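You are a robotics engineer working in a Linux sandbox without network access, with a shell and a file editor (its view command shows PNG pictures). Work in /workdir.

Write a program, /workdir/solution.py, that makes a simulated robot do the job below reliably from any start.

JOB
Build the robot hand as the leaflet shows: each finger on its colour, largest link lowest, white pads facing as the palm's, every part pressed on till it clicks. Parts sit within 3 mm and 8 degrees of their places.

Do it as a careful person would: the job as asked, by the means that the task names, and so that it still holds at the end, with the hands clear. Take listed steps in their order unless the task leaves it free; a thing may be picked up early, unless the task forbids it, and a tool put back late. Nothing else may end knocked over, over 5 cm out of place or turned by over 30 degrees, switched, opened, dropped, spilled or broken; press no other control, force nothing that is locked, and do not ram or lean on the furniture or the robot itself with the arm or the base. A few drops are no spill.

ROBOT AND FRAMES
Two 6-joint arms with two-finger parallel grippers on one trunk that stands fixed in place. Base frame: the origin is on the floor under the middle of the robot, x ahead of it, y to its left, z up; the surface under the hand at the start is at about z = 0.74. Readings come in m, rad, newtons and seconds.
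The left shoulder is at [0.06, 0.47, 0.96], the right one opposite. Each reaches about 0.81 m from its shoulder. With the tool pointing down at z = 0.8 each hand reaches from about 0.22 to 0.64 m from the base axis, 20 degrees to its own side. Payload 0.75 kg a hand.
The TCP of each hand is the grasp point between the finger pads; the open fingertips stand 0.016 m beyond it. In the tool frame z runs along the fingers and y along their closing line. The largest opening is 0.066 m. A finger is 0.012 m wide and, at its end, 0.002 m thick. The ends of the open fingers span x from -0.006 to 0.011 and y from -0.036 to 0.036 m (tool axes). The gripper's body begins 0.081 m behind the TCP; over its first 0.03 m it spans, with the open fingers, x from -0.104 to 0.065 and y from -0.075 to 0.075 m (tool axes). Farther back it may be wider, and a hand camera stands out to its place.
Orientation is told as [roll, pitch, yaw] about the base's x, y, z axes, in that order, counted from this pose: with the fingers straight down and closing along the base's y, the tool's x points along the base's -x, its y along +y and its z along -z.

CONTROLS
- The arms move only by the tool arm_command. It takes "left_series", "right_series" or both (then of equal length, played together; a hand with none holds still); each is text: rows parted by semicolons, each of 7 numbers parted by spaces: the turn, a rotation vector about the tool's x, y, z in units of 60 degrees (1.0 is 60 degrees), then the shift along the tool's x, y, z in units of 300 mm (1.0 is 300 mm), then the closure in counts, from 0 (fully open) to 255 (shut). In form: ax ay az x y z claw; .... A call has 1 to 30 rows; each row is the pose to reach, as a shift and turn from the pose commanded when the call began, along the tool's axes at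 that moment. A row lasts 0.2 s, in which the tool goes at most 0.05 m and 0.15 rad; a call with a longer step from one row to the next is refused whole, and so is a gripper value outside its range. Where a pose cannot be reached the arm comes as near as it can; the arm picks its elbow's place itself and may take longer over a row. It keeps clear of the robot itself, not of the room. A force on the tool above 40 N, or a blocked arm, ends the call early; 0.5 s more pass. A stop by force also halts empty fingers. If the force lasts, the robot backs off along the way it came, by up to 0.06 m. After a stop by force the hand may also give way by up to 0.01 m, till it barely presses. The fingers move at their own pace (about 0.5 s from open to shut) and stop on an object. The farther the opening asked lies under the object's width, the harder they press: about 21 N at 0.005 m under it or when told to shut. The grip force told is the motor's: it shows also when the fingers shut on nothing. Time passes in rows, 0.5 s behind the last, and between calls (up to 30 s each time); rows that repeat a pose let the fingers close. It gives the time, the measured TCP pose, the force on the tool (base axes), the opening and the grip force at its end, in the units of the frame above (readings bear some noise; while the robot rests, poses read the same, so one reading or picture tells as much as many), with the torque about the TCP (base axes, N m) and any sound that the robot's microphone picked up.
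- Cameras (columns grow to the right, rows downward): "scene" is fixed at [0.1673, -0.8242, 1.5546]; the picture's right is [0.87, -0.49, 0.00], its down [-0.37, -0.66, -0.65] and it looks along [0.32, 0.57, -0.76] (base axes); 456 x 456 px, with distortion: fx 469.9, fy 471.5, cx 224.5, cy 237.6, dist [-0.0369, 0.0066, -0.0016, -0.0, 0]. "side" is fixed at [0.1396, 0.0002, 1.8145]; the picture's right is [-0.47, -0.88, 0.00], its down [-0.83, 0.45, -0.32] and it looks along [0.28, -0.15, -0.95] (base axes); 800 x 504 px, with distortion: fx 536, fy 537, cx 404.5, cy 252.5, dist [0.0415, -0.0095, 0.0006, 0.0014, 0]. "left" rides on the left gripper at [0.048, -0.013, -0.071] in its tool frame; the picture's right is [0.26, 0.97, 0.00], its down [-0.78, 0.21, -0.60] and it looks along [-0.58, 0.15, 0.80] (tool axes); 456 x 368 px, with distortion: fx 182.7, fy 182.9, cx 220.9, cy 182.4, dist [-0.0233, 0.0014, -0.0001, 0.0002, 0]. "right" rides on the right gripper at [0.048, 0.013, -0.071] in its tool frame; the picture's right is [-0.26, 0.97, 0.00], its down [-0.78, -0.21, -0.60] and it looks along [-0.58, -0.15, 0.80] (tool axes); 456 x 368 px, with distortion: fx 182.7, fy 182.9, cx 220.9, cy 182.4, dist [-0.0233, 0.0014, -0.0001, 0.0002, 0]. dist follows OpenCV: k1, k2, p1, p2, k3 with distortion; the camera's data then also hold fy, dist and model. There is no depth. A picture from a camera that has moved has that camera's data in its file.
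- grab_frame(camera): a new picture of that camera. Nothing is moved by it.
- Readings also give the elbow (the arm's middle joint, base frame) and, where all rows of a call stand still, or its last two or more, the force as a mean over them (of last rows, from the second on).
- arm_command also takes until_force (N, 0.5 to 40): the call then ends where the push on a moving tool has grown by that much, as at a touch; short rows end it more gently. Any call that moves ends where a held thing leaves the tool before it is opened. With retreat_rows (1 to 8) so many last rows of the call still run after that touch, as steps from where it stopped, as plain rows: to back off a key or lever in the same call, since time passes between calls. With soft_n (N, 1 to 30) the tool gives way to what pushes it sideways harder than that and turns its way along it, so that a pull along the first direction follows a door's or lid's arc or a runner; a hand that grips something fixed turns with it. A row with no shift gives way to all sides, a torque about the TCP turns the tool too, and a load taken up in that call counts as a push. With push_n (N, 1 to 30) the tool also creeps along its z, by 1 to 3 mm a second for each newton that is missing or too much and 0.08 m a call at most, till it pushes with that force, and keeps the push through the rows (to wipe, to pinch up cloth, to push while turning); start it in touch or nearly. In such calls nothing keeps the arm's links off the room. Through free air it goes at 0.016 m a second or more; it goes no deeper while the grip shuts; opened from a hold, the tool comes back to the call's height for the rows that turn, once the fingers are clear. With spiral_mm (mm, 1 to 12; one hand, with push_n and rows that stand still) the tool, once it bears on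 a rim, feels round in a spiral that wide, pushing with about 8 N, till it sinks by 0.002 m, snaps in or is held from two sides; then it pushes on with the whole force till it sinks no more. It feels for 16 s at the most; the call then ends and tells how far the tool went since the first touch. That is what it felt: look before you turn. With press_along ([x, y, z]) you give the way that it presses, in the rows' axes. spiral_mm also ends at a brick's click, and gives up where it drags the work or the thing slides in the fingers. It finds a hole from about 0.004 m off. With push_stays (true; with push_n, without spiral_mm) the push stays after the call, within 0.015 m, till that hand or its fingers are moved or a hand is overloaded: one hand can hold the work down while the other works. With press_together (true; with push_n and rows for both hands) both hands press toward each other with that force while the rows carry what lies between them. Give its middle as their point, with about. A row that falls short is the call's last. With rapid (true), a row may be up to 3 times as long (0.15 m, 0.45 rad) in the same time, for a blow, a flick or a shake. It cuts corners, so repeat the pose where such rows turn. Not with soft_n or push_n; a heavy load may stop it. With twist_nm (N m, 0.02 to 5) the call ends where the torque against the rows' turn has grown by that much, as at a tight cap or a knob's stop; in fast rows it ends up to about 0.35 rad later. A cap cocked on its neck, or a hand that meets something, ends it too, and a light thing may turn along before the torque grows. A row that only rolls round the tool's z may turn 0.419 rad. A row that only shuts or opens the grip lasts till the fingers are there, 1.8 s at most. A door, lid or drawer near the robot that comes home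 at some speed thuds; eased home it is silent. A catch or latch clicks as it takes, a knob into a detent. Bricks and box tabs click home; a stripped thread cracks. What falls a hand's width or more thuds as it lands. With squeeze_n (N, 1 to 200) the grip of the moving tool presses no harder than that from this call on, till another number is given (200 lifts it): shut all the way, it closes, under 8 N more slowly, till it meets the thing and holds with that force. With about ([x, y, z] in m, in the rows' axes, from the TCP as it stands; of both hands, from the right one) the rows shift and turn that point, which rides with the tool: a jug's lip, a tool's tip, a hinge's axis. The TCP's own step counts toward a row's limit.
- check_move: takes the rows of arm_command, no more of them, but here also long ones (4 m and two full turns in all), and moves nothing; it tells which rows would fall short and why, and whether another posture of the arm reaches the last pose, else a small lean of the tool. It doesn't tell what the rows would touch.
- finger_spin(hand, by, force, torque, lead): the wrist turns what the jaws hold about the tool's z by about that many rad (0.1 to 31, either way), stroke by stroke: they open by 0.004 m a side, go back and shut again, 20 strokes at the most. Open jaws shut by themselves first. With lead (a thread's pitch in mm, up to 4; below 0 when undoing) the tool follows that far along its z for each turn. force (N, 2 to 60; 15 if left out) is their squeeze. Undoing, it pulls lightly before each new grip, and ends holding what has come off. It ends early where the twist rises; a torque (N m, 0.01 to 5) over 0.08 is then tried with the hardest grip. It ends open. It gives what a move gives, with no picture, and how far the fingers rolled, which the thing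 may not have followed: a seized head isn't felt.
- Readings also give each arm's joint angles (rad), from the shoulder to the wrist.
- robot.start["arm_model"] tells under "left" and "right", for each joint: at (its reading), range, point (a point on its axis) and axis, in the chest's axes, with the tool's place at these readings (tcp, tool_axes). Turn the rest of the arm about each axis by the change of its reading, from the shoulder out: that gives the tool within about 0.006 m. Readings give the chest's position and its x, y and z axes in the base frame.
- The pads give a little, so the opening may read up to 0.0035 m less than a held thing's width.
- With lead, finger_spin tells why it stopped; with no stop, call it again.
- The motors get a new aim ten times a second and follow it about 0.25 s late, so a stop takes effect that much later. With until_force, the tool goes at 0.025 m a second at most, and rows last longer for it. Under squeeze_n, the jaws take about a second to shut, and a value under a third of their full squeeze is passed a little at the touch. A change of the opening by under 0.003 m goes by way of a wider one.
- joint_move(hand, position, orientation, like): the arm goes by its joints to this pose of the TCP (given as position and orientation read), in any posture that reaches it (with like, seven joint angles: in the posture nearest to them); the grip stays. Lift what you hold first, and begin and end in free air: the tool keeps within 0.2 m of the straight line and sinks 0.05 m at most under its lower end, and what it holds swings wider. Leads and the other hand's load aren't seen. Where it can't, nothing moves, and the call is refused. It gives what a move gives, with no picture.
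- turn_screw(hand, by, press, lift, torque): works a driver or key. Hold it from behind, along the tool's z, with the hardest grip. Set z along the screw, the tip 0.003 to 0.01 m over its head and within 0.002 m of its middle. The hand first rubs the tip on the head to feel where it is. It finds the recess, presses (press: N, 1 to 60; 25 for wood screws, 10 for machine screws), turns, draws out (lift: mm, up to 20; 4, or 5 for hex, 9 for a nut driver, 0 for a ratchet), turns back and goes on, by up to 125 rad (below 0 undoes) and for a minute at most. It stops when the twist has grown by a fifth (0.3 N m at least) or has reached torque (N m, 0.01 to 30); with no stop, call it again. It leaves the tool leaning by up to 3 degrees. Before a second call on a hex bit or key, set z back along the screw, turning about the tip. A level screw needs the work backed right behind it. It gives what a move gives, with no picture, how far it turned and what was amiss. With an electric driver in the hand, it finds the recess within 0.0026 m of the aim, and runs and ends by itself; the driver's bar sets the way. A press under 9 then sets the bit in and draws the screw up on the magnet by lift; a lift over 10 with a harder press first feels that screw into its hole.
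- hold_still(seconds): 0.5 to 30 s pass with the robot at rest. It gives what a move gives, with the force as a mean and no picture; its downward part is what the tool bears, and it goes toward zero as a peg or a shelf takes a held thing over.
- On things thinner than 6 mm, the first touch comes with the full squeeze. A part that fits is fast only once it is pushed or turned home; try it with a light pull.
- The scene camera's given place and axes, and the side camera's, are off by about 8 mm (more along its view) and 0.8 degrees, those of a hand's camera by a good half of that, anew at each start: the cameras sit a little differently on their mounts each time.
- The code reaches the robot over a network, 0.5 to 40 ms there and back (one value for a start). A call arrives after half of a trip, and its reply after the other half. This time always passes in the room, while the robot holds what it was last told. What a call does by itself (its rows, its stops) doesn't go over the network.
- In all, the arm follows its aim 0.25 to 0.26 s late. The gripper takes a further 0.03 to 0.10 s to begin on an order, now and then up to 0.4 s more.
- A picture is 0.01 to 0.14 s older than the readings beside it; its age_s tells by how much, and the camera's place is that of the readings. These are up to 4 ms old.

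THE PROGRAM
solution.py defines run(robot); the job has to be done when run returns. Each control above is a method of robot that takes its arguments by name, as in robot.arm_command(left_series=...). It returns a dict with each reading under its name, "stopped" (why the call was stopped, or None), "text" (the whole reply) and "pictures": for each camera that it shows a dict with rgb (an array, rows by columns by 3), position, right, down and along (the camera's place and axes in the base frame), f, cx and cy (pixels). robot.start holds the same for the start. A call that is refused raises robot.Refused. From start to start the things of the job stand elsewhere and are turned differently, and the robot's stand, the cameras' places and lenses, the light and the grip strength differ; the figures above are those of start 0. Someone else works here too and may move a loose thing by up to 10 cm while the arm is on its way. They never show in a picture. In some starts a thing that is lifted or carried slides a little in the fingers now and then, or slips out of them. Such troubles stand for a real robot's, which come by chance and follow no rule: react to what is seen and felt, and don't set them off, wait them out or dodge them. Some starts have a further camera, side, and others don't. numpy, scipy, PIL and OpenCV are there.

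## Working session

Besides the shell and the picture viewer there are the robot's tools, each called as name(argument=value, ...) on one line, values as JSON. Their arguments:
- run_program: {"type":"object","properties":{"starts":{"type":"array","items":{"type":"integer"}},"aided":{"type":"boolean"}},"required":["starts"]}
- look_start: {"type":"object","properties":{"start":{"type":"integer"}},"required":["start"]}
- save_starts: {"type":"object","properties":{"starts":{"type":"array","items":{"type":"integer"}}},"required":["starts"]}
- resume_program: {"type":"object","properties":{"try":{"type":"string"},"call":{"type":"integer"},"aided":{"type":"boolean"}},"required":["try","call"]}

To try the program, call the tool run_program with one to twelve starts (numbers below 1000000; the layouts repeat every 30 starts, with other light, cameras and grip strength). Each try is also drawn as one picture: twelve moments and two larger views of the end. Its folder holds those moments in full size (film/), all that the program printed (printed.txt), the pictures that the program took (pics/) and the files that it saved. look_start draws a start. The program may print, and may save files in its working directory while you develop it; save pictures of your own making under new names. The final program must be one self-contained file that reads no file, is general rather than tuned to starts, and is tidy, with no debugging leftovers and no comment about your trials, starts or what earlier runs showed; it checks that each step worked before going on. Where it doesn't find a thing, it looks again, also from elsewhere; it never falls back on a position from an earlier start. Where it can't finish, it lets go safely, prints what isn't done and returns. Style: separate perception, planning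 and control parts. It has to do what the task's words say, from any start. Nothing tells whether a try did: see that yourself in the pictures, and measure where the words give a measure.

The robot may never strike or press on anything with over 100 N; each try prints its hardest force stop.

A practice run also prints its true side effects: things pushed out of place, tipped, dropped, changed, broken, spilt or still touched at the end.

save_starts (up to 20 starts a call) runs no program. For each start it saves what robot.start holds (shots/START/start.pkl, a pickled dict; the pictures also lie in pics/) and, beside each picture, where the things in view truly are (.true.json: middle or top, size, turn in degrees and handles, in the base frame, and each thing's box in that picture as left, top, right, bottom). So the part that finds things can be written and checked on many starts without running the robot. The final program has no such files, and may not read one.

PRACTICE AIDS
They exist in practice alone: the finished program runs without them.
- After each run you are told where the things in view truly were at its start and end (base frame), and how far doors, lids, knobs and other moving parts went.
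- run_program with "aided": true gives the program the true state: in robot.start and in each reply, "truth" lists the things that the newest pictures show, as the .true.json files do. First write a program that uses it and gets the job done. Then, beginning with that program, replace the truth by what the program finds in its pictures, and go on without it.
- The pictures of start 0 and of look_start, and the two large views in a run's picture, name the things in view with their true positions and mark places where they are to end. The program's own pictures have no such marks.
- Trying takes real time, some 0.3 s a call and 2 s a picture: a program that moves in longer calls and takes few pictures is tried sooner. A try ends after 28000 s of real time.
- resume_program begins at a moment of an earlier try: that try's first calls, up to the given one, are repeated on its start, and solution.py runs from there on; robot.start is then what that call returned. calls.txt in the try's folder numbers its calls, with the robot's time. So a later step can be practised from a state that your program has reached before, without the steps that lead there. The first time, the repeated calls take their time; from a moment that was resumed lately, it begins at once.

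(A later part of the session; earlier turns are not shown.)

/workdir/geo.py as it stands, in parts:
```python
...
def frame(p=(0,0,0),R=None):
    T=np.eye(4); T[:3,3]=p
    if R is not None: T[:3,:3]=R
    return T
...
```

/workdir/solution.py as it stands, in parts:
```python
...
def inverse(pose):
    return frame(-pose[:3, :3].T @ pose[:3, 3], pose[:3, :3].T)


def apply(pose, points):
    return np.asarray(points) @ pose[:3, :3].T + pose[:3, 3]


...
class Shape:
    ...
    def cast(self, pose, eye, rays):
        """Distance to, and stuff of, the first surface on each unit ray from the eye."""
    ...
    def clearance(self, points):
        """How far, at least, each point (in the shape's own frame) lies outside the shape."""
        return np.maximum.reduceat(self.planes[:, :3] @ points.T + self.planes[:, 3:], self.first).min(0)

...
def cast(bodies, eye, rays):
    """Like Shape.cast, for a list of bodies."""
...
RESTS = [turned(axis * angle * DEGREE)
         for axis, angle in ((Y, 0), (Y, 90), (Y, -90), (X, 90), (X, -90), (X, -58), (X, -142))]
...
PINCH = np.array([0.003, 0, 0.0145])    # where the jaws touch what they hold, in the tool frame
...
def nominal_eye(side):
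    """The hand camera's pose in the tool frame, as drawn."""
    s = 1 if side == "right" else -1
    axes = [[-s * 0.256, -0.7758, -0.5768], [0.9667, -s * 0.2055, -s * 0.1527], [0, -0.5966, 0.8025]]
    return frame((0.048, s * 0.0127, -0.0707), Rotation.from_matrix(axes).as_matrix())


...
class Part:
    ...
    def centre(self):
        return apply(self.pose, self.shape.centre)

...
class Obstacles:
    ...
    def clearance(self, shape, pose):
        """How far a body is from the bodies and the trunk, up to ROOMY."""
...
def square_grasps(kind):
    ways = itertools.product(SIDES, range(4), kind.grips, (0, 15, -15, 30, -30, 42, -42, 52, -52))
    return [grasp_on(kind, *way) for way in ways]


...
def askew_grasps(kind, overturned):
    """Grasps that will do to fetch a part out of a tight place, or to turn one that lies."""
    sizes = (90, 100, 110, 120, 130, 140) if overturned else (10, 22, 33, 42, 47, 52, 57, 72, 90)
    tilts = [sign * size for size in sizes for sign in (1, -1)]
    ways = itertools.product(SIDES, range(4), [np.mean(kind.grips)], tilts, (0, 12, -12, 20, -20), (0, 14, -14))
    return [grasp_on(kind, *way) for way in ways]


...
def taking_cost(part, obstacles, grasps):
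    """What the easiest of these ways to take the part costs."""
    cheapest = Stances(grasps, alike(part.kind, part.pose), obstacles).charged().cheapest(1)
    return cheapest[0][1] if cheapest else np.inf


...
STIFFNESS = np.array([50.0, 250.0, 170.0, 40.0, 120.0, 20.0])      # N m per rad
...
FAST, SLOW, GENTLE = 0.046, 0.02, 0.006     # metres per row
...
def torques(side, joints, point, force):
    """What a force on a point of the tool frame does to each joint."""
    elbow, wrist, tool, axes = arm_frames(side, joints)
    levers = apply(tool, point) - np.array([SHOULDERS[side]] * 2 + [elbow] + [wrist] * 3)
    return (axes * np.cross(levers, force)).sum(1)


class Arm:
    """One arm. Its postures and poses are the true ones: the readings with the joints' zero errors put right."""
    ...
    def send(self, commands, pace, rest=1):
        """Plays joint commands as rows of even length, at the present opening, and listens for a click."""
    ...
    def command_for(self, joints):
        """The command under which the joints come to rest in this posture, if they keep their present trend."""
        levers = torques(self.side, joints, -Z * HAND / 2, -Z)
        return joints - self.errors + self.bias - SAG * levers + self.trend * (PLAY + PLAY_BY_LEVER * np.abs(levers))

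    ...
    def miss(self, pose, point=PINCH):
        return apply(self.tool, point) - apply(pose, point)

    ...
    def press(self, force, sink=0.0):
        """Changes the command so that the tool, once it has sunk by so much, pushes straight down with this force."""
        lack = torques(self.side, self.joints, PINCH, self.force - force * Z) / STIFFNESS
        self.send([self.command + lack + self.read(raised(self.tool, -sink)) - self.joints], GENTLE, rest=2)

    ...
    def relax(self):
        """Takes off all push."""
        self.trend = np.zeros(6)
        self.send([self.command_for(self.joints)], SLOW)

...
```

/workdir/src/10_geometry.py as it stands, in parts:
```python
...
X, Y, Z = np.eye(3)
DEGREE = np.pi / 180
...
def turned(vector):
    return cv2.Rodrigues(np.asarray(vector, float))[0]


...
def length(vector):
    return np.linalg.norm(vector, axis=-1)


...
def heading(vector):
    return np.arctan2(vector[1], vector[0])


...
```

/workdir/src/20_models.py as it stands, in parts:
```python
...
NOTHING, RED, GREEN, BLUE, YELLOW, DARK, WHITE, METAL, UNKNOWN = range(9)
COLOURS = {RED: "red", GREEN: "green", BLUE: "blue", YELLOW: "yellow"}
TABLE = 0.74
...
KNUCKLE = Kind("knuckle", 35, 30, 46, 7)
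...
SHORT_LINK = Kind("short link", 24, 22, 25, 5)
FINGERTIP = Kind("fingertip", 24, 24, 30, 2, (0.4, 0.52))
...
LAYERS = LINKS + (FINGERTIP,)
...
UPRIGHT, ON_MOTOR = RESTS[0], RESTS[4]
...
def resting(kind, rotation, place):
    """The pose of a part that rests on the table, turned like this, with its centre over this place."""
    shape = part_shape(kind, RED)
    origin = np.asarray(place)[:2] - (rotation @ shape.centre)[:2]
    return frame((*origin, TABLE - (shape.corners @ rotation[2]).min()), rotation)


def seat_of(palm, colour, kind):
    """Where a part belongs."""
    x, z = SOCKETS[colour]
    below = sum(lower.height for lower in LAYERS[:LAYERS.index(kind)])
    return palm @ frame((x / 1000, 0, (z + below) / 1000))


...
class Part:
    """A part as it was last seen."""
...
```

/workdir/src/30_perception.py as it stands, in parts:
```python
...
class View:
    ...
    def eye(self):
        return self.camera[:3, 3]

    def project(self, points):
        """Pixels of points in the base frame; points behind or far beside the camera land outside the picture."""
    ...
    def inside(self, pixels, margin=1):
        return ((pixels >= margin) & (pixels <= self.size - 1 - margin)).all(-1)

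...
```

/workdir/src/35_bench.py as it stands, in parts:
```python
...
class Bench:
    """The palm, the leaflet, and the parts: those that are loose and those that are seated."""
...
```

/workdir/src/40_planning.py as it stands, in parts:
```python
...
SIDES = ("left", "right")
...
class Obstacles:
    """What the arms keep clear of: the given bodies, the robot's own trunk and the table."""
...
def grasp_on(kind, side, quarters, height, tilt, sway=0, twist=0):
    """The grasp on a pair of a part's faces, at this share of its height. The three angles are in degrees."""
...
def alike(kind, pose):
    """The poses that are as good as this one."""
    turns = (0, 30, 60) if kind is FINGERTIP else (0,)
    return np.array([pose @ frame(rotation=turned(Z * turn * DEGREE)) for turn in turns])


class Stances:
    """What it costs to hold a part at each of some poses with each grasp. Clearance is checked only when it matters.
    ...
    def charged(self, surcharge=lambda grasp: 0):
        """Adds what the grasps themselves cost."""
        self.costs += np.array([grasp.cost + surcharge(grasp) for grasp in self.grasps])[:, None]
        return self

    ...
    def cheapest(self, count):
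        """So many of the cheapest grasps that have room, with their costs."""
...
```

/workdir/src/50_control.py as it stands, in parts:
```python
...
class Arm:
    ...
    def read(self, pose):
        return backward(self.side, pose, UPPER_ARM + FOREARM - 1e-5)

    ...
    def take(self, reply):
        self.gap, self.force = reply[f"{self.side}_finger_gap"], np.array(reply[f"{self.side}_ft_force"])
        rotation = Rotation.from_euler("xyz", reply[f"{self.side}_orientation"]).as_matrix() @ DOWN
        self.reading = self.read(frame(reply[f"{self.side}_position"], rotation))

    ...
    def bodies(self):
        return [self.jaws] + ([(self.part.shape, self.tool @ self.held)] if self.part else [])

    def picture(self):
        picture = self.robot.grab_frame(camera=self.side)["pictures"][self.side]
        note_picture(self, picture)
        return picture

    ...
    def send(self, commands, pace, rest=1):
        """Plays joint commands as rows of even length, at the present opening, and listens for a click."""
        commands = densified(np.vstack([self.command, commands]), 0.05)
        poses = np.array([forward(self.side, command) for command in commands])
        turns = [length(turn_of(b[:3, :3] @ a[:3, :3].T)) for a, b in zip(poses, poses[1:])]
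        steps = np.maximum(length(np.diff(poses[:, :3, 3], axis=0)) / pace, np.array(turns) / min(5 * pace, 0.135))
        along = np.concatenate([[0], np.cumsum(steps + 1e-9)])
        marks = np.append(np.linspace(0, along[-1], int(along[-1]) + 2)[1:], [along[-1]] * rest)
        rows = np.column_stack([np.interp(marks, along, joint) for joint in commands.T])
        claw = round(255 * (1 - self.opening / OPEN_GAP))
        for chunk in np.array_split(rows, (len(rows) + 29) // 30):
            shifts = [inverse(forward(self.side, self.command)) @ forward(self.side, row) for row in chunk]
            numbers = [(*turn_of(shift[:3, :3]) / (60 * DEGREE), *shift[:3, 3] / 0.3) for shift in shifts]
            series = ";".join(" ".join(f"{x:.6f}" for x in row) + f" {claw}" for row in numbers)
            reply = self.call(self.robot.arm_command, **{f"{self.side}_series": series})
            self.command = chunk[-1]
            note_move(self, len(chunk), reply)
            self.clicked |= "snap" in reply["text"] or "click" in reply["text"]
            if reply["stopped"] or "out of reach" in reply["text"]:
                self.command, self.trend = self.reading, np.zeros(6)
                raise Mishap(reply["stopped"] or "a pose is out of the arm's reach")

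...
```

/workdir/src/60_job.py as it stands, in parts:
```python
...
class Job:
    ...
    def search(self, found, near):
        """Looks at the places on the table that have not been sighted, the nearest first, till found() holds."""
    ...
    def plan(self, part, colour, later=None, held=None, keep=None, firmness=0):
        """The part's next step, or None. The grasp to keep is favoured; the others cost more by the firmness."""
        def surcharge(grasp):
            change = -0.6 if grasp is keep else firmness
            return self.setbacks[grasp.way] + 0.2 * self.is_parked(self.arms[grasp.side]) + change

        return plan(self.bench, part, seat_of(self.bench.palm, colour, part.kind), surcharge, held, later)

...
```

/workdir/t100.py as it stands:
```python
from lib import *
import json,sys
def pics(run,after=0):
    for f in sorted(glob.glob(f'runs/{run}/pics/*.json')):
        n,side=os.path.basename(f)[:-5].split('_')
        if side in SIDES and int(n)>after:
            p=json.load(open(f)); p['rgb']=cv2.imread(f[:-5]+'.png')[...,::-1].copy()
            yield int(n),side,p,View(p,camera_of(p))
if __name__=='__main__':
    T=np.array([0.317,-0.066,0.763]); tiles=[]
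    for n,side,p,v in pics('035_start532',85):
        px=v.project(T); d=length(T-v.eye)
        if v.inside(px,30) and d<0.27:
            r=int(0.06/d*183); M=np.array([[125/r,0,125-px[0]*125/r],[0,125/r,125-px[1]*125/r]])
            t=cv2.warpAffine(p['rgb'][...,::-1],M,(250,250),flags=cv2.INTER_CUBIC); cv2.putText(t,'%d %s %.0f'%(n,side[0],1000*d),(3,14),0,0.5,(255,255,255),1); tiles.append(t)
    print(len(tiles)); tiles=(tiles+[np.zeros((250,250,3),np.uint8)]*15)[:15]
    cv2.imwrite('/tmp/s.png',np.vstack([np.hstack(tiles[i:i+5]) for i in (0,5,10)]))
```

```bash
cd /workdir && awk '/grab_frame/{n++; $0=$0" pic"n} (NR>=415&&NR<=452){print}' runs/042_start555/calls.txt | paste -sd'|' | sed 's/arm_command/a/g; s/grab_frame //g; s/ s / /g'; OMP_NUM_THREADS=1 python - <<'EOF'
from t100 import *
np.set_printoptions(linewidth=200,suppress=True,precision=3)
P=list(pics('042_start555'))
tiles=[]
for i in (64,65,66,67,68,69):
    n,side,p,v=P[i-1]; print(i,n,side,np.array(p['position']),np.array(p['along']))
    t=p['rgb'][...,::-1].copy(); cv2.putText(t,'%d %s'%(i,side),(3,16),0,0.6,(255,255,255),2); tiles.append(t)
cv2.imwrite('/tmp/s555.png',np.vstack([np.hstack(tiles[i:i+3]) for i in (0,3)]))
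T=np.array([0.609,0.096,0.759]); tiles=[]
for i,(n,side,p,v) in enumerate(pics('042_start548'),1):
    px=v.project(T); d=length(T-v.eye)
    if v.inside(px,20) and d<0.25:
        r=int(0.08/d*183); M=np.array([[110/r,0,110-px[0]*110/r],[0,110/r,110-px[1]*110/r]])
        t=cv2.warpAffine(p['rgb'][...,::-1],M,(220,220),flags=cv2.INTER_CUBIC); cv2.putText(t,'%d %s %.0f'%(i,side[0],1000*d),(3,14),0,0.5,(255,255,255),1); tiles.append(t)
print(len(tiles)); tiles=(tiles+[np.zeros((220,220,3),np.uint8)]*12)[:12]
cv2.imwrite('/tmp/s548.png',np.vstack([np.hstack(tiles[i:i+6]) for i in (0,6)]))
EOF
awk '/grab_frame/{n++; $0=$0" pic"n} (NR>=40&&NR<=66)||(NR>=128&&NR<=146){print}' runs/042_start548/calls.txt | paste -sd'|' | sed 's/arm_command/a/g; s/grab_frame //g; s/ s / /g'
```

```text
415 702.4 a|416 703.5 a|417 705.1 a|418 706.2 a|419 707.6 a|420 708.7 a|421 710.2 a|422 711.6 a|423 712.7 a|424 713.9 a|425 715.4 a|426 720.3 a|427 724.5 a|428 724.5 pic65|429 726.0 a|430 727.3 a|431 728.9 a|432 730.0 a|433 731.8 a|434 736.2 a|435 740.0 a|436 740.0 pic66|437 742.7 a|438 744.0 a|439 745.0 a|440 746.5 a|441 747.6 a|442 749.2 a|443 750.3 a|444 751.5 a|445 752.6 a|446 754.3 a|447 755.5 a|448 756.8 a|449 758.4 a|450 759.9 a|451 759.9 pic67|452 763.6 a
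64 457 left [0.456 0.038 1.065] [-0.351  0.123 -0.928]
65 475 left [0.445 0.164 0.923] [ 0.319  0.241 -0.917]
66 483 left [0.45  0.102 1.087] [-0.346 -0.073 -0.935]
67 499 left [0.457 0.102 1.065] [-0.359 -0.06  -0.931]
68 502 left [0.533 0.321 0.928] [ 0.128 -0.06  -0.99 ]
69 509 left [0.456 0.315 0.921] [ 0.151  0.022 -0.988]
10
40 99.0 a|41 104.0 a|42 104.0 pic16|43 110.0 a|44 110.0 pic17|45 122.6 a|46 125.3 a|47 125.3 pic18|48 127.0 a|49 128.3 a|50 130.0 a|51 131.1 a|52 133.2 a|53 134.4 a|54 135.7 a|55 136.4 joint_move|56 137.8 a|57 137.8 pic19|58 142.8 a|59 147.3 a|60 147.3 pic20|61 154.8 a|62 157.6 a|63 157.6 pic21|64 165.0 a|65 165.0 pic22|66 172.7 a|128 273.1 a|129 274.4 a|130 278.1 a|131 281.4 a|132 281.4 pic29|133 283.1 a|134 284.4 a|135 286.1 a|136 287.7 a|137 290.0 a|138 291.1 a|139 292.9 a|140 293.6 joint_move|141 296.0 a|142 296.0 pic30|143 298.5 a|144 298.5 pic31|145 301.9 a|146 301.9 pic32
```

View /tmp/s555.png

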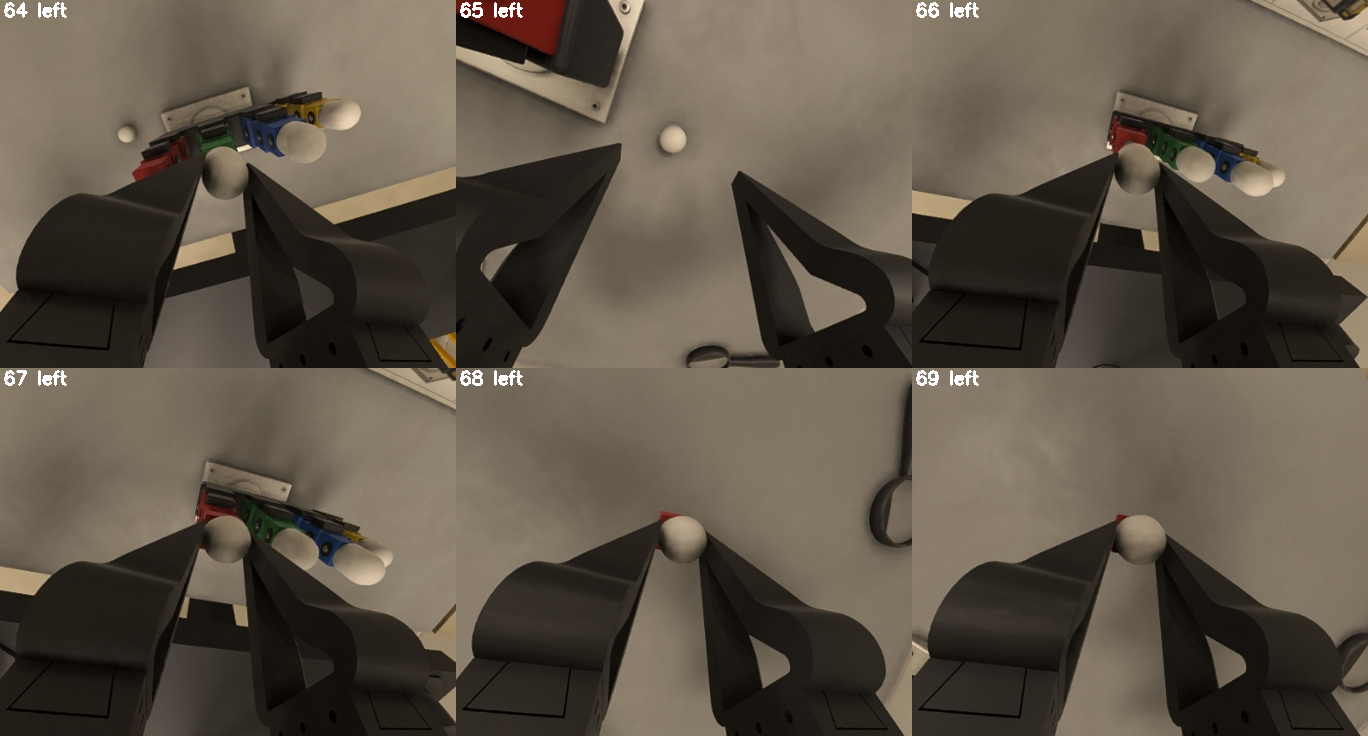

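View /tmp/s548.png

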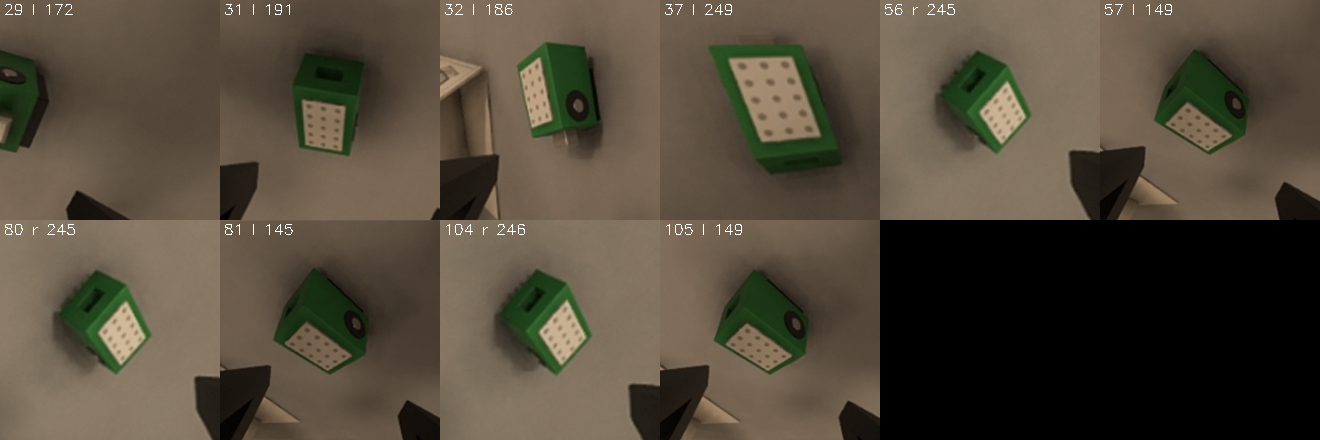

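```bash
cd /workdir && python - <<'EOF'
import glob,re,collections,numpy as np
heard=collections.Counter(); at=collections.Counter(); Z=[]; pre=[]
for f in sorted(glob.glob('runs/0[2-3]*/log.txt')):
    L=open(f).read().split('\n'); step=''
    for i,l in enumerate(L):
        if 'STEP' in l: step=l[l.index('STEP'):][:70]
        for h in re.findall(r"heard: ([^']*)",l): heard[h,'press' in L[i+1] and 'pressed' not in L[i+1]]+=1
        if 'snap' in l and ' press ' not in L[i+1]: print('ODD',f[5:-8],l[:90],'|',L[i-1][18:100],'|',L[i+1][18:90])
        m=re.search(r'press (\d+) (True|False) \[([^\]]*)\]',l)
        if m:
            z=float(m[3].split()[2])
            if m[2]=='True':
                at[int(m[1])]+=1; Z.append(z)
                p=re.search(r'press (\d+) False \[([^\]]*)\]',L[i-2])
                if p: pre.append((float(p[2].split()[2]),z))
            elif int(m[1])>=23 and z<5.5 and not any(' press ' in x for x in L[i+1:i+3]) or (z<2 and not any(' press ' in x for x in L[i+1:i+3])):
                print(f[5:-8],step); [print('     ',x[12:130]) for x in L[i-5:i+4]]
print(heard,sorted(at.items())); print(np.percentile(Z,[0,1,5,50,95,99,100])); pre=np.array(pre); print(np.percentile(pre[:,0],[0,1,5,50,95]),np.percentile(pre[:,0]-pre[:,1],[0,1,5,50,95]))
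EOF
```

```text
020_start9 STEP fingertip right final cost -0.2 face 0 tilt -0 h 12 [308.9 -80.3 
      460 p70 retry 3.01 [-3.   0.5  3. ]
      462 p70    above [-0.3 -0.  17.9] [ 0.1 -0.1 -0.1] F [5.4 3.5 1.6]
      463 p70    on peg [0.9 0.6 8. ] [ 0.2 -0.3  0.1] F [-0.6 -0.1  7.6]
      464 p70    press 7 False [-0.7  2.2  4.8] [ 0.1 -0.1  0.3] F [0.8 1.4 7.1]
      465 p70    press 11 False [-2.9  4.9  0.4] [ 0.2 -0.1  0.7] F [-0.2  0.  11.2]
      466 p70    press 15 False [-5.8  8.2 -2.5] [0.3 0.3 1.4] F [-1.2  0.7 12.7]
      468 p71 assembly 0.70 [ 0.2  0.3 -0.8] [ 0.1 -0.   0.2]
      468 p71 in hand 0.61 [-7.9 -0.4 15.7] [ 0.  -0.4 -0.4] gap 22.5
      468 p71 support 0.27 [-0.3  1.2 -0. ]
020_start9 STEP fingertip right final cost -0.2 face 90 tilt -0 h 12 [314.2 -80.9
      c550 p83    press 7 False [1.8 0.5 8.4] [ 0.7 -1.1  0.1] F [1.6 1.2 3. ]
      c551 p83    press 11 False [ 0.7 -0.3  1.6] [ 0.4 -0.6 -0. ] F [ 0.4 -0.4  9. ]
      c552 p83    press 15 False [ 1.6 -1.   1.3] [ 0.4 -0.9 -0. ] F [-1.2  0.1 16.2]
      c553 p83    press 19 False [ 0.6 -2.  -1.5] [ 0.2 -0.6 -0.3] F [ 0.  -0.4 19.1]
      c554 p83    press 23 False [-0.4 -2.8 -4.2] [-0.2 -0.4 -0.1] F [-2.1 -0.8 20.1]
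      c555 p83    press 27 False [ -8.3  -4.8 -31.2] [-2.2  2.9  0.1] F [0.6 0.5 0.5]
      c557 p84 assembly 0.67 [ 0.2  0.7 -0.4] [ 0. -0. -0.]
      c557 p84 in hand 0.61 [ 6.1 -0.1 10.8] [ 0.4 -0.  -0.1] gap 22.3
      c557 p84 support 0.43 [-0.5 -1.4 -0. ]
020_start9 STEP fingertip right final cost -0.1 face 90 tilt -15 h 16 [351.3 -36.
      c657 p101    above [ 0.  -0.1 14.2] [ 0.2 -0.2 -0. ] F [ 0.9 -0.3  1.3]
      c658 p101    on peg [ 1.4 -0.2 10.7] [ 0.4 -0.5 -0.2] F [-2.9 -2.1  7. ]
      c659 p101    press 7 False [ 1.4 -0.7  7.8] [ 0.3 -0.5 -0.2] F [-0.9 -1.2  8.8]
      c660 p101    press 11 False [-0.4 -2.7  2.1] [-0.2 -0.  -0.4] F [-0.5 -0.9 11.9]
      c661 p101    press 15 False [-0.4 -3.5  0.6] [-0.  -0.  -0.5] F [-2.3 -0.9 15.3]
      c662 p101    press 19 False [-4.6 -5.5 -7.4] [-0.9  1.  -0.3] F [-3.1 -1.6 16.1]
      c664 p102 assembly 0.67 [ 0.5  1.  -0.4] [-0.2  0.   0.1]
      c664 p102 in hand 0.56 [-1.4  0.8  0.6] [ 0.1  4.9 -0.1] gap 23.1
      c664 p102 support 0.29 [ 0.2 -1.1 -0. ]
020_start9 STEP fingertip right final cost -0.1 face 90 tilt -15 h 16 [351.3 -36.
      c669 p102    on peg [0.3 0.7 6.3] [ 0.  -0.1  0.3] F [-0.6 -0.8  3.6]
      c670 p102    press 7 False [0.2 0.3 2.6] [-0.1 -0.  -0.2] F [-1.2 -1.6  9.6]
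      c671 p102    press 11 False [ 1.  -0.4  2.6] [ 0.2 -0.4 -0. ] F [ 0.6  0.8 14.7]
      c672 p102    press 15 False [ 1.9 -0.4  2.6] [ 0.3 -0.5 -0.1] F [-0.8 -0.2 15.4]
      c673 p102    press 19 False [-1.3 -3.7 -6.8] [-0.6  0.5 -0.1] F [-1.4 -0.8 16.4]
      c674 p102    press 23 False [ -2.8  -5.1 -12.6] [-1.   1.1 -0.3] F [-1.2 -2.  23.6]
      c676 p103 assembly 0.58 [ 0.5  0.9 -0.2] [-0.2  0.   0.1]
      c676 p103 in hand 0.53 [-7.3  0.  -7.3] [-0.4 24.9 -0.1] gap 19.4
      c676 p103 support 0.13 [ 0.1 -0.8  0.1]
020_start9 STEP fingertip right final cost 0.1 face -180 tilt -15 h 12 [ 330.  -1
      c783 p128 support 0.15 [-0.9  0.4  0. ]
      c785 p128    above [ 0.4  0.1 18.2] [-0.1  0.  -0.1] F [5.  2.2 1.7]
      c786 p128    on peg [-0.2 -0.2  3.8] [0.  0.2 0.1] F [ 0.  -0.1  1.5]
      c787 p128    press 7 False [-1.2 -2.2 -5.5] [-0.4  0.6  0.1] F [ 1.5 -0.1  5.4]
      c788 p128    press 11 False [ 0.1 -4.2 -7. ] [-0.6  0.5 -0.2] F [-2.6 -0.6 12.5]
      c789 p128    press 15 False [-2.  -4.6 -9.5] [-0.9  0.8 -0. ] F [ 1.8  1.  16. ]
      c791 p129 assembly 0.45 [ 0.2  0.5 -1. ] [ 0.5 -0.3  0.1]
      c791 p129 in hand 0.44 [ 0.7  0.3 -1.6] [-0.   0.1  0. ] gap 22.6
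      c791 p129 support 0.12 [ 0.1 -0.7 -0. ]
034_start302 STEP fingertip right final cost 2.5 face -180 tilt 42 h 16 [352.   41.
      486 p82 retry 0.25 [ 0.4 -1.   0.2]
      488 p82    above [-0.  -0.4 18.1] [ 0.4 -0.5 -0.2] F [4.9 7.6 0.2]
      489 p82    on peg [ 1.3  0.2 11.7] [ 0.8 -0.6 -0.1] F [0.5 1.1 7.7]
      490 p82    press 7 False [ 2.7 -0.3 10. ] [ 0.5 -1.2  0. ] F [2.1 2.4 8.2]
      491 p82    press 11 False [5.  1.  7.1] [ 0.9 -1.3  0.1] F [ 1.3 -1.4 10.1]
      492 p82    press 15 False [ 13.5 -10.6  -0.3] [ 0.5 -1.  -1.3] F [ 2.3  0.9 14. ]
      494 p83 assembly 0.49 [-0.4 -0.  -0.7] [-0.1 -0.1  0.2]
      494 p83 in hand 0.93 [2.1 0.1 1.4] [ -0.5 -36.2  -0.9] gap 22.4
      494 p83 support 0.80 [-1.3  5.3 -0. ]
Counter({('snap', True): 1550, ('thud', False): 14, ('thud, thud', False): 1}) [(7, 12), (11, 831), (15, 691), (19, 15), (27, 1)]
[-10.5    -2.251  -1.4     0.2     1.8     2.8     4.7  ]
[-0.5  0.3  1.4  4.2  6.2] [0.6   1.337 1.7   4.    5.5  ]
```

```bash
cd /workdir && cat > t108.py <<'EOF'
from t100 import *
import re,time
np.set_printoptions(linewidth=200,suppress=True,precision=3)
def leaflet_of(layout):
    for f in sorted(glob.glob('runs/0[2-3]*/log.txt'))[::-1]:
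        if int(re.search(r'start(\d+)',f)[1])%30==layout:
            m=re.search(r'BENCH survey leaflet \(array\(\[([^\]]*)\]\), (-?\d+)',open(f).read())
            if m: x,y=map(float,m[1].split(',')); return frame((x/1000,y/1000,TABLE),turned(Z*int(m[2])*DEGREE))
def bench_of(layout,x,y,layers):
    b=Bench(frame((x,y,TABLE),turned(-Z*np.pi/2)),leaflet_of(layout))
    for k in LAYERS[:layers]:
        for c in COLOURS: b.seated.append(Part(k,WHITE if k is FINGERTIP else c,seat_of(b.palm,c,k)))
    return b
def cases():
    b=bench_of(8,0.425,0.04,1); b.seated=[p for p in b.seated if p.colour!=GREEN]
    p=Part(KNUCKLE,GREEN,resting(KNUCKLE,turned(Z*-62*DEGREE)@ON_MOTOR,(0.609,0.096))); b.loose=[p]; yield b,p,GREEN
    b=bench_of(9,0.475,-0.11,3); b.seated=[p for p in b.seated if str(p)!='blue short link']
    p=Part(SHORT_LINK,BLUE,resting(SHORT_LINK,turned(Z*-143*DEGREE),(0.608,-0.048))); b.loose=[p]+[Part(FINGERTIP,WHITE,resting(FINGERTIP,np.eye(3),q)) for q in ((0.465,0.003),(0.574,-0.225))]; yield b,p,BLUE
if __name__=='__main__':
  for b,p,c in cases():
    print(p,b.leaflet[:2,3],np.degrees(heading(b.leaflet[:3,0])),plan(b,p,seat_of(b.palm,c,p.kind),lambda g:0))
    t=time.time()
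    ways=itertools.product(SIDES,range(4),[np.mean(p.kind.grips)],[s*a for a in (10,22,33,42,47,52,57,62,67,72,90,105,120) for s in (1,-1)],(0,12,-12,20,-20,30,-30),(0,14,-14,28,-28))
    G=[grasp_on(p.kind,*w) for w in ways]; print(len(G),time.time()-t)
    S=Stances(G,alike(p.kind,p.pose),Obstacles(b.bodies(but=p))).charged(); print(np.isfinite(S.costs).sum())
    for g,cost in S.cheapest(8): print('  ',g.way[1:],'%.1f'%cost,'span %.0f'%(1000*g.span))
    print(time.time()-t)
EOF
OMP_NUM_THREADS=1 python t108.py
```

```text
green knuckle [ 0.632 -0.268] 3.0000000000000004 None
7280 0.3334615230560303
118
   ('left', 1, -120, 0, -14) 6.3 span 41
   ('left', 1, -120, 12, -14) 6.6 span 53
   ('left', 1, -105, 12, -14) 7.2 span 53
   ('left', 1, -120, 20, -14) 7.7 span 60
   ('left', 1, -120, 20, 0) 7.9 span 54
   ('left', 1, -105, 0, -28) 8.1 span 46
   ('left', 1, -105, 20, -14) 8.1 span 60
   ('left', 3, 105, -12, -14) 8.2 span 53
0.39959716796875
blue short link [ 0.717 -0.418] 14.0 None
7280 0.33587026596069336
337
   ('right', 3, -33, -20, -28) 9.0 span 41
   ('right', 1, 33, 20, -28) 19.6 span 41
1.6861016750335693
```

```bash
cd /workdir && cat > t109.py <<'EOF'
from t108 import *
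rng=np.random.default_rng(0)
@functools.cache
def G(kind,tier,lying):
    if tier==0: return square_grasps(kind)+askew_grasps(kind,False)
    sizes=(0,15,28,38,46,53,60,67,75,90,105,120,135) if lying else (0,15,28,38,46,53,60,67,75)
    sw,tw=[((0,12,-12,22,-22,32,-32),(0,14,-14,28,-28)),((0,12,-12,22,-22,32,-32),(0,14,-14,28,-28,40,-40))][tier-1]
    ways=itertools.product(SIDES,range(4),[np.mean(kind.grips)],{s*a for a in sizes for s in (1,-1)},sw,tw)
    return [g for g in (grasp_on(kind,*w) for w in ways) if g.span<0.06]
t0=time.time(); stats=collections.Counter()
while time.time()-t0<480:
    lay,x,y=[(9,0.475,-0.11),(8,0.425,0.04),(1,0.475,-0.06),(2,0.475,-0.01),(16,0.375,-0.11)][rng.integers(5)]
    li=rng.integers(3); kind=LAYERS[li]; b=bench_of(lay,x,y,li+1); lying=rng.random()<0.6
    p=Part(kind,BLUE,resting(kind,turned(Z*rng.uniform(0,7))@RESTS[rng.integers(1,5) if lying else 0],(rng.uniform(0.21,0.65),rng.uniform(-0.3,0.3))))
    ob=Obstacles(b.fixtures)
    if ob.clearance(p.shape,p.pose)<0.004 or np.isfinite(cast(b.fixtures,p.centre+Z,-Z[None])[0][0]): continue
    for tier in range(4):
        if tier==3 or np.isfinite(taking_cost(p,ob,G(kind,tier,lying))): break
    stats[lying,tier]+=1
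    if tier: print(lay,kind.name,lying,tier,p.centre[:2],flush=True)
print(sorted(stats.items()))
EOF
(OMP_NUM_THREADS=1 nohup python t109.py > t109.out 2>&1 &); cp backup/final_d.py solution.py; cat >> solution.py <<'EOF'


def run(robot):
    np.set_printoptions(precision=1, suppress=True)
    print([l for l in robot.start["text"].split("\n") if not l.startswith(("chest", "right"))])
    arm = Arm(robot, "left")
    arm.command = arm.command_for(arm.joints) - torques("left", arm.joints, PINCH, arm.force) / STIFFNESS
    zero = arm.tool
    def show(tag):
        truth = robot.grab_frame(camera="scene").get("truth", [])
        print(tag, arm.clicked, 1000 * arm.miss(zero), "F", arm.force, "gap %.1f" % (1000 * arm.gap),
              [([round(1000 * c) for c in t["centre"]], t["tilt"]) for t in truth if abs(t["centre"][1] - 0.092) < 0.02])
    show("start")
    arm.send([arm.command], SLOW); show("hold")
    arm.relax(); show("relax")
    for f in (0, -4, -6, -6, -8, -8, -10, -12, -14, -16, -19, -22):
        arm.press(f); show(f)
EOF
```

```text
(no output)
```

resume_program(try="042_start555", call=449, aided=true)

```text
start 555: the program ran to its end; ended at 782 s after 29 calls; force stops 0; side effects: none; picture: runs/043_start555/film.png
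truly, at the start (base frame, m): red knuckle middle [0.338, -0.116, 0.768], turned -3.0 degrees; red long link middle [0.405, -0.118, 0.763], turned 9.0 degrees; red short link middle [0.543, 0.053, 0.758], turned 43.0 degrees; fingertip middle [0.645, 0.252, 0.755], turned 74.0 degrees; green knuckle middle [0.34, 0.381, 0.768], turned 70.0 degrees; green long link middle [0.456, -0.116, 0.763], turned -77.0 degrees; green short link middle [0.345, 0.284, 0.758], turned 31.0 degrees; fingertip middle [0.348, -0.363, 0.755], turned -144.0 degrees; blue knuckle middle [0.436, -0.277, 0.768], turned 67.0 degrees; blue long link middle [0.505, -0.315, 0.763], turned -3.0 degrees; blue short link middle [0.306, 0.178, 0.758], turned 96.0 degrees; fingertip middle [0.46, 0.176, 0.755], turned -163.0 degrees; yellow knuckle middle [0.401, 0.186, 0.768], turned -107.0 degrees; yellow long link middle [0.352, -0.305, 0.763], turned 26.0 degrees; yellow short link middle [0.524, 0.156, 0.758], turned -104.0 degrees; fingertip middle [0.239, 0.081, 0.755], turned -110.0 degrees
truly, at the end (base frame, m): red knuckle middle [0.428, 0.092, 0.863], turned -90.0 degrees; red long link middle [0.428, 0.092, 0.904], turned -89.0 degrees; red short link middle [0.424, 0.092, 0.935], turned -90.0 degrees; fingertip middle [0.425, -0.012, 0.957], turned 9.0 degrees; green knuckle middle [0.428, 0.039, 0.864], turned -90.0 degrees; green long link middle [0.428, 0.036, 0.906], turned -91.0 degrees; green short link middle [0.424, 0.034, 0.936], turned -90.0 degrees; fingertip middle [0.425, -0.067, 0.914], turned 6.0 degrees; blue knuckle middle [0.428, -0.012, 0.864], turned -90.0 degrees; blue long link middle [0.428, -0.012, 0.905], turned -90.0 degrees; blue short link middle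 [0.424, -0.012, 0.935], turned -90.0 degrees; fingertip middle [0.427, 0.092, 0.96], turned 0.0 degrees; yellow knuckle middle [0.428, -0.068, 0.821], turned -90.0 degrees; yellow long link middle [0.428, -0.068, 0.862], turned -91.0 degrees; yellow short link middle [0.424, -0.067, 0.892], turned -90.0 degrees; fingertip middle [0.425, 0.032, 0.958], turned 83.0 degrees
 0.285, 3.068]', 'left_ft_force: [1.0, 0.8, 22.7]', 'left_mean force: [0.34, 1.11, 22.97]', 'left_wrist_torque: [-0.04, -0.15, -0.03]', 'left_finger_gap: 0.0229', 'left_finger_force: 32.6', 'left_joint angles: [0.887, 0.492, 0.0, 1.208, -0.258, 1.297, -2.267]', 'left_elbow: [0.1858, 0.3197, 1.1957]', "left joints allow a turn about the tool's z of: [0.698, -5.236]"]
start False [0. 0. 0.] F [ 1.   0.8 22.7] gap 22.9 [([428, 92, 863], 0), ([428, 92, 904], 0), ([424, 91, 935], 1), ([429, 91, 959], 14)]
hold False [ -8.8   1.8 -27.6] F [0.1 1.8 4.3] gap 65.2 [([428, 92, 863], 0), ([428, 92, 904], 0), ([424, 92, 935], 0), ([427, 92, 960], 10)]
relax False [ -5.8   2.8 -26.3] F [-2.9  3.  -1.4] gap 65.7 [([428, 92, 863], 0), ([428, 92, 904], 0), ([424, 92, 935], 0), ([427, 92, 960], 10)]
0 False [ -6.8   3.6 -26.5] F [-0.4  0.6  0.5] gap 65.6 [([428, 92, 863], 0), ([428, 92, 904], 0), ([424, 92, 935], 0), ([427, 92, 960], 10)]
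-4 False [ -5.4   4.4 -25.8] F [-0.8  0.4 -0.5] gap 65.6 [([428, 92, 863], 0), ([428, 92, 904], 0), ([424, 92, 935], 0), ([427, 92, 960], 10)]
-6 False [ -4.1   3.5 -23.8] F [ 0.7  0.6 -2. ] gap 65.6 [([428, 92, 863], 0), ([428, 92, 904], 0), ([424, 92, 935], 0), ([427, 92, 960], 10)]
-6 False [  1.7   6.3 -19.5] F [ 0.4 -0.3 -2.3] gap 65.6 [([428, 92, 863], 0), ([428, 92, 904], 0), ([424, 92, 935], 0), ([427, 92, 960], 10)]
-8 False [ 5.   4.1 -8.8] F [ 1.2  0.2 -1.6] gap 65.6 [([428, 92, 863], 0), ([428, 92, 904], 0), ([424, 92, 935], 0), ([427, 92, 960], 10)]
-8 False [14.8  6.8  5.4] F [ 1.7 -1.5 -2.2] gap 65.6 [([428, 92, 863], 0), ([428, 92, 904], 0), ([424, 92, 935], 0), ([427, 92, 960], 10)]
-10 False [20.7  5.4 20.1] F [ 1.3 -1.  -0.6] gap 65.6 [([428, 92, 863], 0), ([428, 92, 904], 0), ([424, 92, 935], 0), ([427, 92, 960], 10)]
-12 False [27.5  2.1 44.6] F [ 1.  -0.5 -1.4] gap 65.6 [([428, 92, 863], 0), ([428, 92, 904], 0), ([424, 92, 935], 0), ([427, 92, 960], 10)]
-14 False [34.3  3.1 71.3] F [ 1.7 -1.2 -1.7] gap 65.6 [([428, 92, 863], 0), ([428, 92, 904], 0), ([424, 92, 935], 0), ([427, 92, 960], 10)]
-16 False [ 42.2   2.5 103.1] F [ 0.4 -0.2 -2.8] gap 65.6 [([428, 92, 863], 0), ([428, 92, 904], 0), ([424, 92, 935], 0), ([427, 92, 960], 10)]
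-19 False [ 47.4   5.1 139.9] F [-0.2 -0.5 -1.1] gap 65.6 [([428, 92, 863], 0), ([428, 92, 904], 0), ([424, 92, 935], 0), ([427, 92, 960], 10)]
-22 False [ 51.8   8.3 191.4] F [ 1.4 -1.5 -0.2] gap 65.6 [([428, 92, 863], 0), ([428, 92, 904], 0), ([424, 92, 935], 0), ([427, 92, 960], 10)]
```

```bash
cd /workdir && cp solution.py probe555.py && cp backup/final_d.py solution.py && tail -n 70 t109.out
```

```text
16 long link True 1 [ 0.617 -0.131]
1 long link True 1 [0.643 0.035]
9 short link True 1 [0.603 0.018]
1 knuckle True 1 [ 0.615 -0.179]
8 long link True 1 [0.602 0.108]
9 long link True 1 [0.541 0.037]
2 knuckle True 1 [ 0.563 -0.085]
8 knuckle True 1 [ 0.221 -0.175]
8 short link True 1 [ 0.589 -0.057]
2 short link True 1 [0.639 0.16 ]
2 long link True 1 [ 0.214 -0.061]
9 short link False 3 [ 0.635 -0.015]
16 knuckle True 1 [0.581 0.075]
16 short link True 1 [ 0.513 -0.062]
2 short link True 3 [ 0.621 -0.022]
8 knuckle True 1 [0.519 0.088]
9 short link True 3 [ 0.545 -0.139]
1 long link True 1 [0.217 0.037]
16 short link True 1 [0.608 0.126]
16 long link True 1 [ 0.646 -0.095]
1 long link True 1 [ 0.602 -0.075]
8 long link True 1 [0.503 0.054]
16 knuckle True 1 [ 0.58  -0.068]
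8 long link True 3 [ 0.648 -0.022]
2 long link True 1 [0.472 0.092]
2 knuckle True 1 [0.632 0.119]
16 short link True 1 [ 0.354 -0.206]
16 long link True 1 [ 0.614 -0.067]
16 short link True 1 [ 0.622 -0.131]
1 long link True 1 [0.602 0.146]
8 knuckle True 1 [ 0.564 -0.083]
8 long link True 1 [ 0.493 -0.089]
9 short link True 1 [ 0.213 -0.095]
2 knuckle True 1 [ 0.624 -0.159]
1 short link True 1 [ 0.215 -0.098]
9 knuckle True 1 [ 0.628 -0.244]
9 short link True 1 [ 0.579 -0.078]
1 short link True 1 [ 0.636 -0.063]
2 knuckle True 3 [ 0.567 -0.021]
16 knuckle True 1 [0.223 0.082]
1 long link True 3 [ 0.636 -0.004]
9 short link True 1 [ 0.634 -0.095]
1 short link True 3 [0.642 0.011]
8 long link True 1 [ 0.472 -0.078]
9 short link True 1 [ 0.588 -0.099]
9 knuckle True 1 [ 0.635 -0.052]
16 long link True 1 [0.211 0.148]
1 knuckle True 3 [0.641 0.017]
8 short link True 1 [0.644 0.259]
9 knuckle True 1 [ 0.456 -0.266]
2 knuckle True 3 [0.645 0.038]
1 short link True 1 [0.562 0.007]
2 long link True 1 [0.576 0.16 ]
2 long link True 1 [ 0.419 -0.147]
16 knuckle True 1 [0.614 0.011]
9 short link True 1 [ 0.507 -0.224]
8 long link True 1 [0.586 0.075]
1 short link True 1 [0.568 0.01 ]
8 long link True 1 [0.579 0.137]
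16 long link True 1 [ 0.376 -0.27 ]
1 knuckle True 1 [ 0.619 -0.084]
16 knuckle True 1 [0.624 0.202]
2 long link True 1 [ 0.597 -0.028]
16 long link True 1 [ 0.557 -0.059]
1 knuckle True 1 [ 0.613 -0.155]
2 knuckle True 3 [ 0.632 -0.037]
9 short link True 1 [0.624 0.066]
2 knuckle True 1 [0.217 0.233]
8 long link True 1 [ 0.587 -0.022]
[((False, 0), 1886), ((False, 1), 2), ((False, 3), 4), ((True, 0), 2525), ((True, 1), 234), ((True, 2), 2), ((True, 3), 46)]
```

```bash
cd /workdir && sed -e 's/    arm = Arm(robot, "left")/    arm = Arm(robot, "left"); arm.opening = 0; print(1000 * apply(arm.tool, PINCH), arm.tool[:3, :3].round(2).tolist())/' -e 's/    print(\[l for l in robot.start\["text"\].*/    print([l for l in robot.start["text"].split("\\n") if not l.startswith(("chest", "right", "left"))])/' -e 's/for f in (0, -4, -6, -6, -8, -8, -10, -12, -14, -16, -19, -22):/for f in (0, -4, -6, -6, -8, -8, -10, -12, -14):/' probe555.py > solution.py; OMP_NUM_THREADS=1 python - <<'EOF'
from t100 import *
np.set_printoptions(linewidth=200,suppress=True,precision=1)
P=list(pics('042_start555'))
for i in (63,64,66,67):
    t=P[i-1][3].camera@inverse(nominal_eye('left')); print(i,1000*apply(t,PINCH),t[:3,:3].round(2).tolist())
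EOF
```

```text
63 [431.7  46.3 987.1] [[0.81, -0.54, 0.24], [-0.54, -0.84, -0.08], [0.25, -0.06, -0.97]]
64 [433.6  45.2 971.1] [[0.8, -0.54, 0.24], [-0.54, -0.84, -0.08], [0.25, -0.07, -0.97]]
66 [428.8  97.3 992.4] [[0.96, -0.04, 0.27], [-0.06, -1.0, 0.06], [0.26, -0.07, -0.96]]
67 [434.8  98.  970.9] [[0.97, -0.05, 0.26], [-0.07, -1.0, 0.06], [0.25, -0.08, -0.96]]
```

resume_program(try="042_start555", call=449, aided=true)

```text
start 555: the program ran to its end; ended at 775 s after 23 calls; force stops 0; side effects: hand blue tip is still touched; picture: runs/044_start555/film.png
truly, at the start (base frame, m): red knuckle middle [0.338, -0.116, 0.768], turned -3.0 degrees; red long link middle [0.405, -0.118, 0.763], turned 9.0 degrees; red short link middle [0.543, 0.053, 0.758], turned 43.0 degrees; fingertip middle [0.645, 0.252, 0.755], turned 74.0 degrees; green knuckle middle [0.34, 0.381, 0.768], turned 70.0 degrees; green long link middle [0.456, -0.116, 0.763], turned -77.0 degrees; green short link middle [0.345, 0.284, 0.758], turned 31.0 degrees; fingertip middle [0.348, -0.363, 0.755], turned -144.0 degrees; blue knuckle middle [0.436, -0.277, 0.768], turned 67.0 degrees; blue long link middle [0.505, -0.315, 0.763], turned -3.0 degrees; blue short link middle [0.306, 0.178, 0.758], turned 96.0 degrees; fingertip middle [0.46, 0.176, 0.755], turned -163.0 degrees; yellow knuckle middle [0.401, 0.186, 0.768], turned -107.0 degrees; yellow long link middle [0.352, -0.305, 0.763], turned 26.0 degrees; yellow short link middle [0.524, 0.156, 0.758], turned -104.0 degrees; fingertip middle [0.239, 0.081, 0.755], turned -110.0 degrees
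truly, at the end (base frame, m): red knuckle middle [0.428, 0.092, 0.864], turned -90.0 degrees; red long link middle [0.431, 0.092, 0.906], turned -89.0 degrees; red short link middle [0.434, 0.085, 0.969], turned -91.0 degrees; fingertip middle [0.425, -0.012, 0.957], turned 9.0 degrees; green knuckle middle [0.428, 0.04, 0.864], turned -90.0 degrees; green long link middle [0.428, 0.04, 0.905], turned -91.0 degrees; green short link middle [0.424, 0.04, 0.935], turned -90.0 degrees; fingertip middle [0.425, -0.067, 0.914], turned 6.0 degrees; blue knuckle middle [0.428, -0.012, 0.864], turned -90.0 degrees; blue long link middle [0.428, -0.012, 0.905], turned -90.0 degrees; blue short link middle [0.424, -0.012, 0.935], turned -90.0 degrees; fingertip middle [0.437, 0.086, 0.994], turned 0.0 degrees; yellow knuckle middle [0.428, -0.068, 0.821], turned -90.0 degrees; yellow long link middle [0.428, -0.068, 0.862], turned -91.0 degrees; yellow short link middle [0.424, -0.067, 0.892], turned -90.0 degrees; fingertip middle [0.426, 0.04, 0.957], turned 83.0 degrees
['time_s: 758.4']
[434.7  97.6 953.3] [[0.96, -0.06, 0.28], [-0.07, -1.0, 0.04], [0.28, -0.06, -0.96]]
start False [0. 0. 0.] F [ 1.   0.8 22.7] gap 22.9 [([428, 92, 863], 0), ([428, 92, 904], 0), ([424, 91, 935], 1), ([429, 91, 959], 14)]
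hold False [-0.5  0.  -0.8] F [ 1.1  1.  23.2] gap 23.0 [([428, 92, 863], 0), ([428, 92, 904], 0), ([424, 91, 935], 1), ([428, 91, 959], 12)]
relax False [-0.1 -0.3 -1.1] F [-4.7  3.6 -5.7] gap 22.9 [([428, 92, 864], 0), ([428, 92, 905], 1), ([425, 92, 935], 1), ([429, 92, 959], 11)]
0 False [-0.1  0.  -1.1] F [ 0.9 -1.6  8.6] gap 22.9 [([428, 92, 864], 0), ([428, 92, 905], 1), ([425, 92, 935], 1), ([428, 92, 959], 11)]
-4 False [-1.1 -0.7 -1.2] F [ 0.   2.1 -7. ] gap 22.9 [([427, 92, 864], 0), ([428, 92, 905], 1), ([424, 91, 935], 1), ([428, 91, 959], 10)]
-6 False [ 1.1 -0.3 -0.7] F [ 1.8 -2.8 -4.2] gap 22.9 [([428, 92, 864], 1), ([428, 92, 905], 1), ([426, 92, 935], 2), ([430, 92, 959], 10)]
-6 False [ 1.2 -0.  -0.3] F [ -1.1   1.9 -10.6] gap 22.9 [([428, 92, 864], 1), ([428, 92, 905], 1), ([426, 92, 936], 3), ([430, 92, 960], 10)]
-8 False [ 1.3 -0.  -0.2] F [-0.3 -1.3 -4.7] gap 22.9 [([428, 92, 864], 1), ([428, 92, 905], 1), ([426, 92, 936], 3), ([430, 92, 960], 10)]
-8 False [ 0.5 -1.6  3.1] F [ -2.    4.6 -10.7] gap 22.9 [([427, 92, 864], 1), ([428, 91, 905], 1), ([425, 90, 939], 3), ([429, 90, 963], 10)]
-10 False [3.9 1.  3.6] F [ 1.5 -2.7 -4.5] gap 22.9 [([428, 92, 864], 2), ([430, 93, 906], 3), ([429, 93, 939], 5), ([433, 93, 963], 10)]
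-12 False [ 6.7 -0.2  8.5] F [-0.5 -0.9 -3.6] gap 22.9 [([429, 92, 864], 2), ([431, 92, 906], 4), ([431, 92, 944], 7), ([435, 92, 969], 9)]
-14 False [ 9.4 -6.8 33.7] F [ 1.5 -1.5 -2.4] gap 22.9 [([428, 92, 864], 2), ([431, 92, 906], 4), ([434, 85, 969], 4), ([437, 86, 994], 7)]
```

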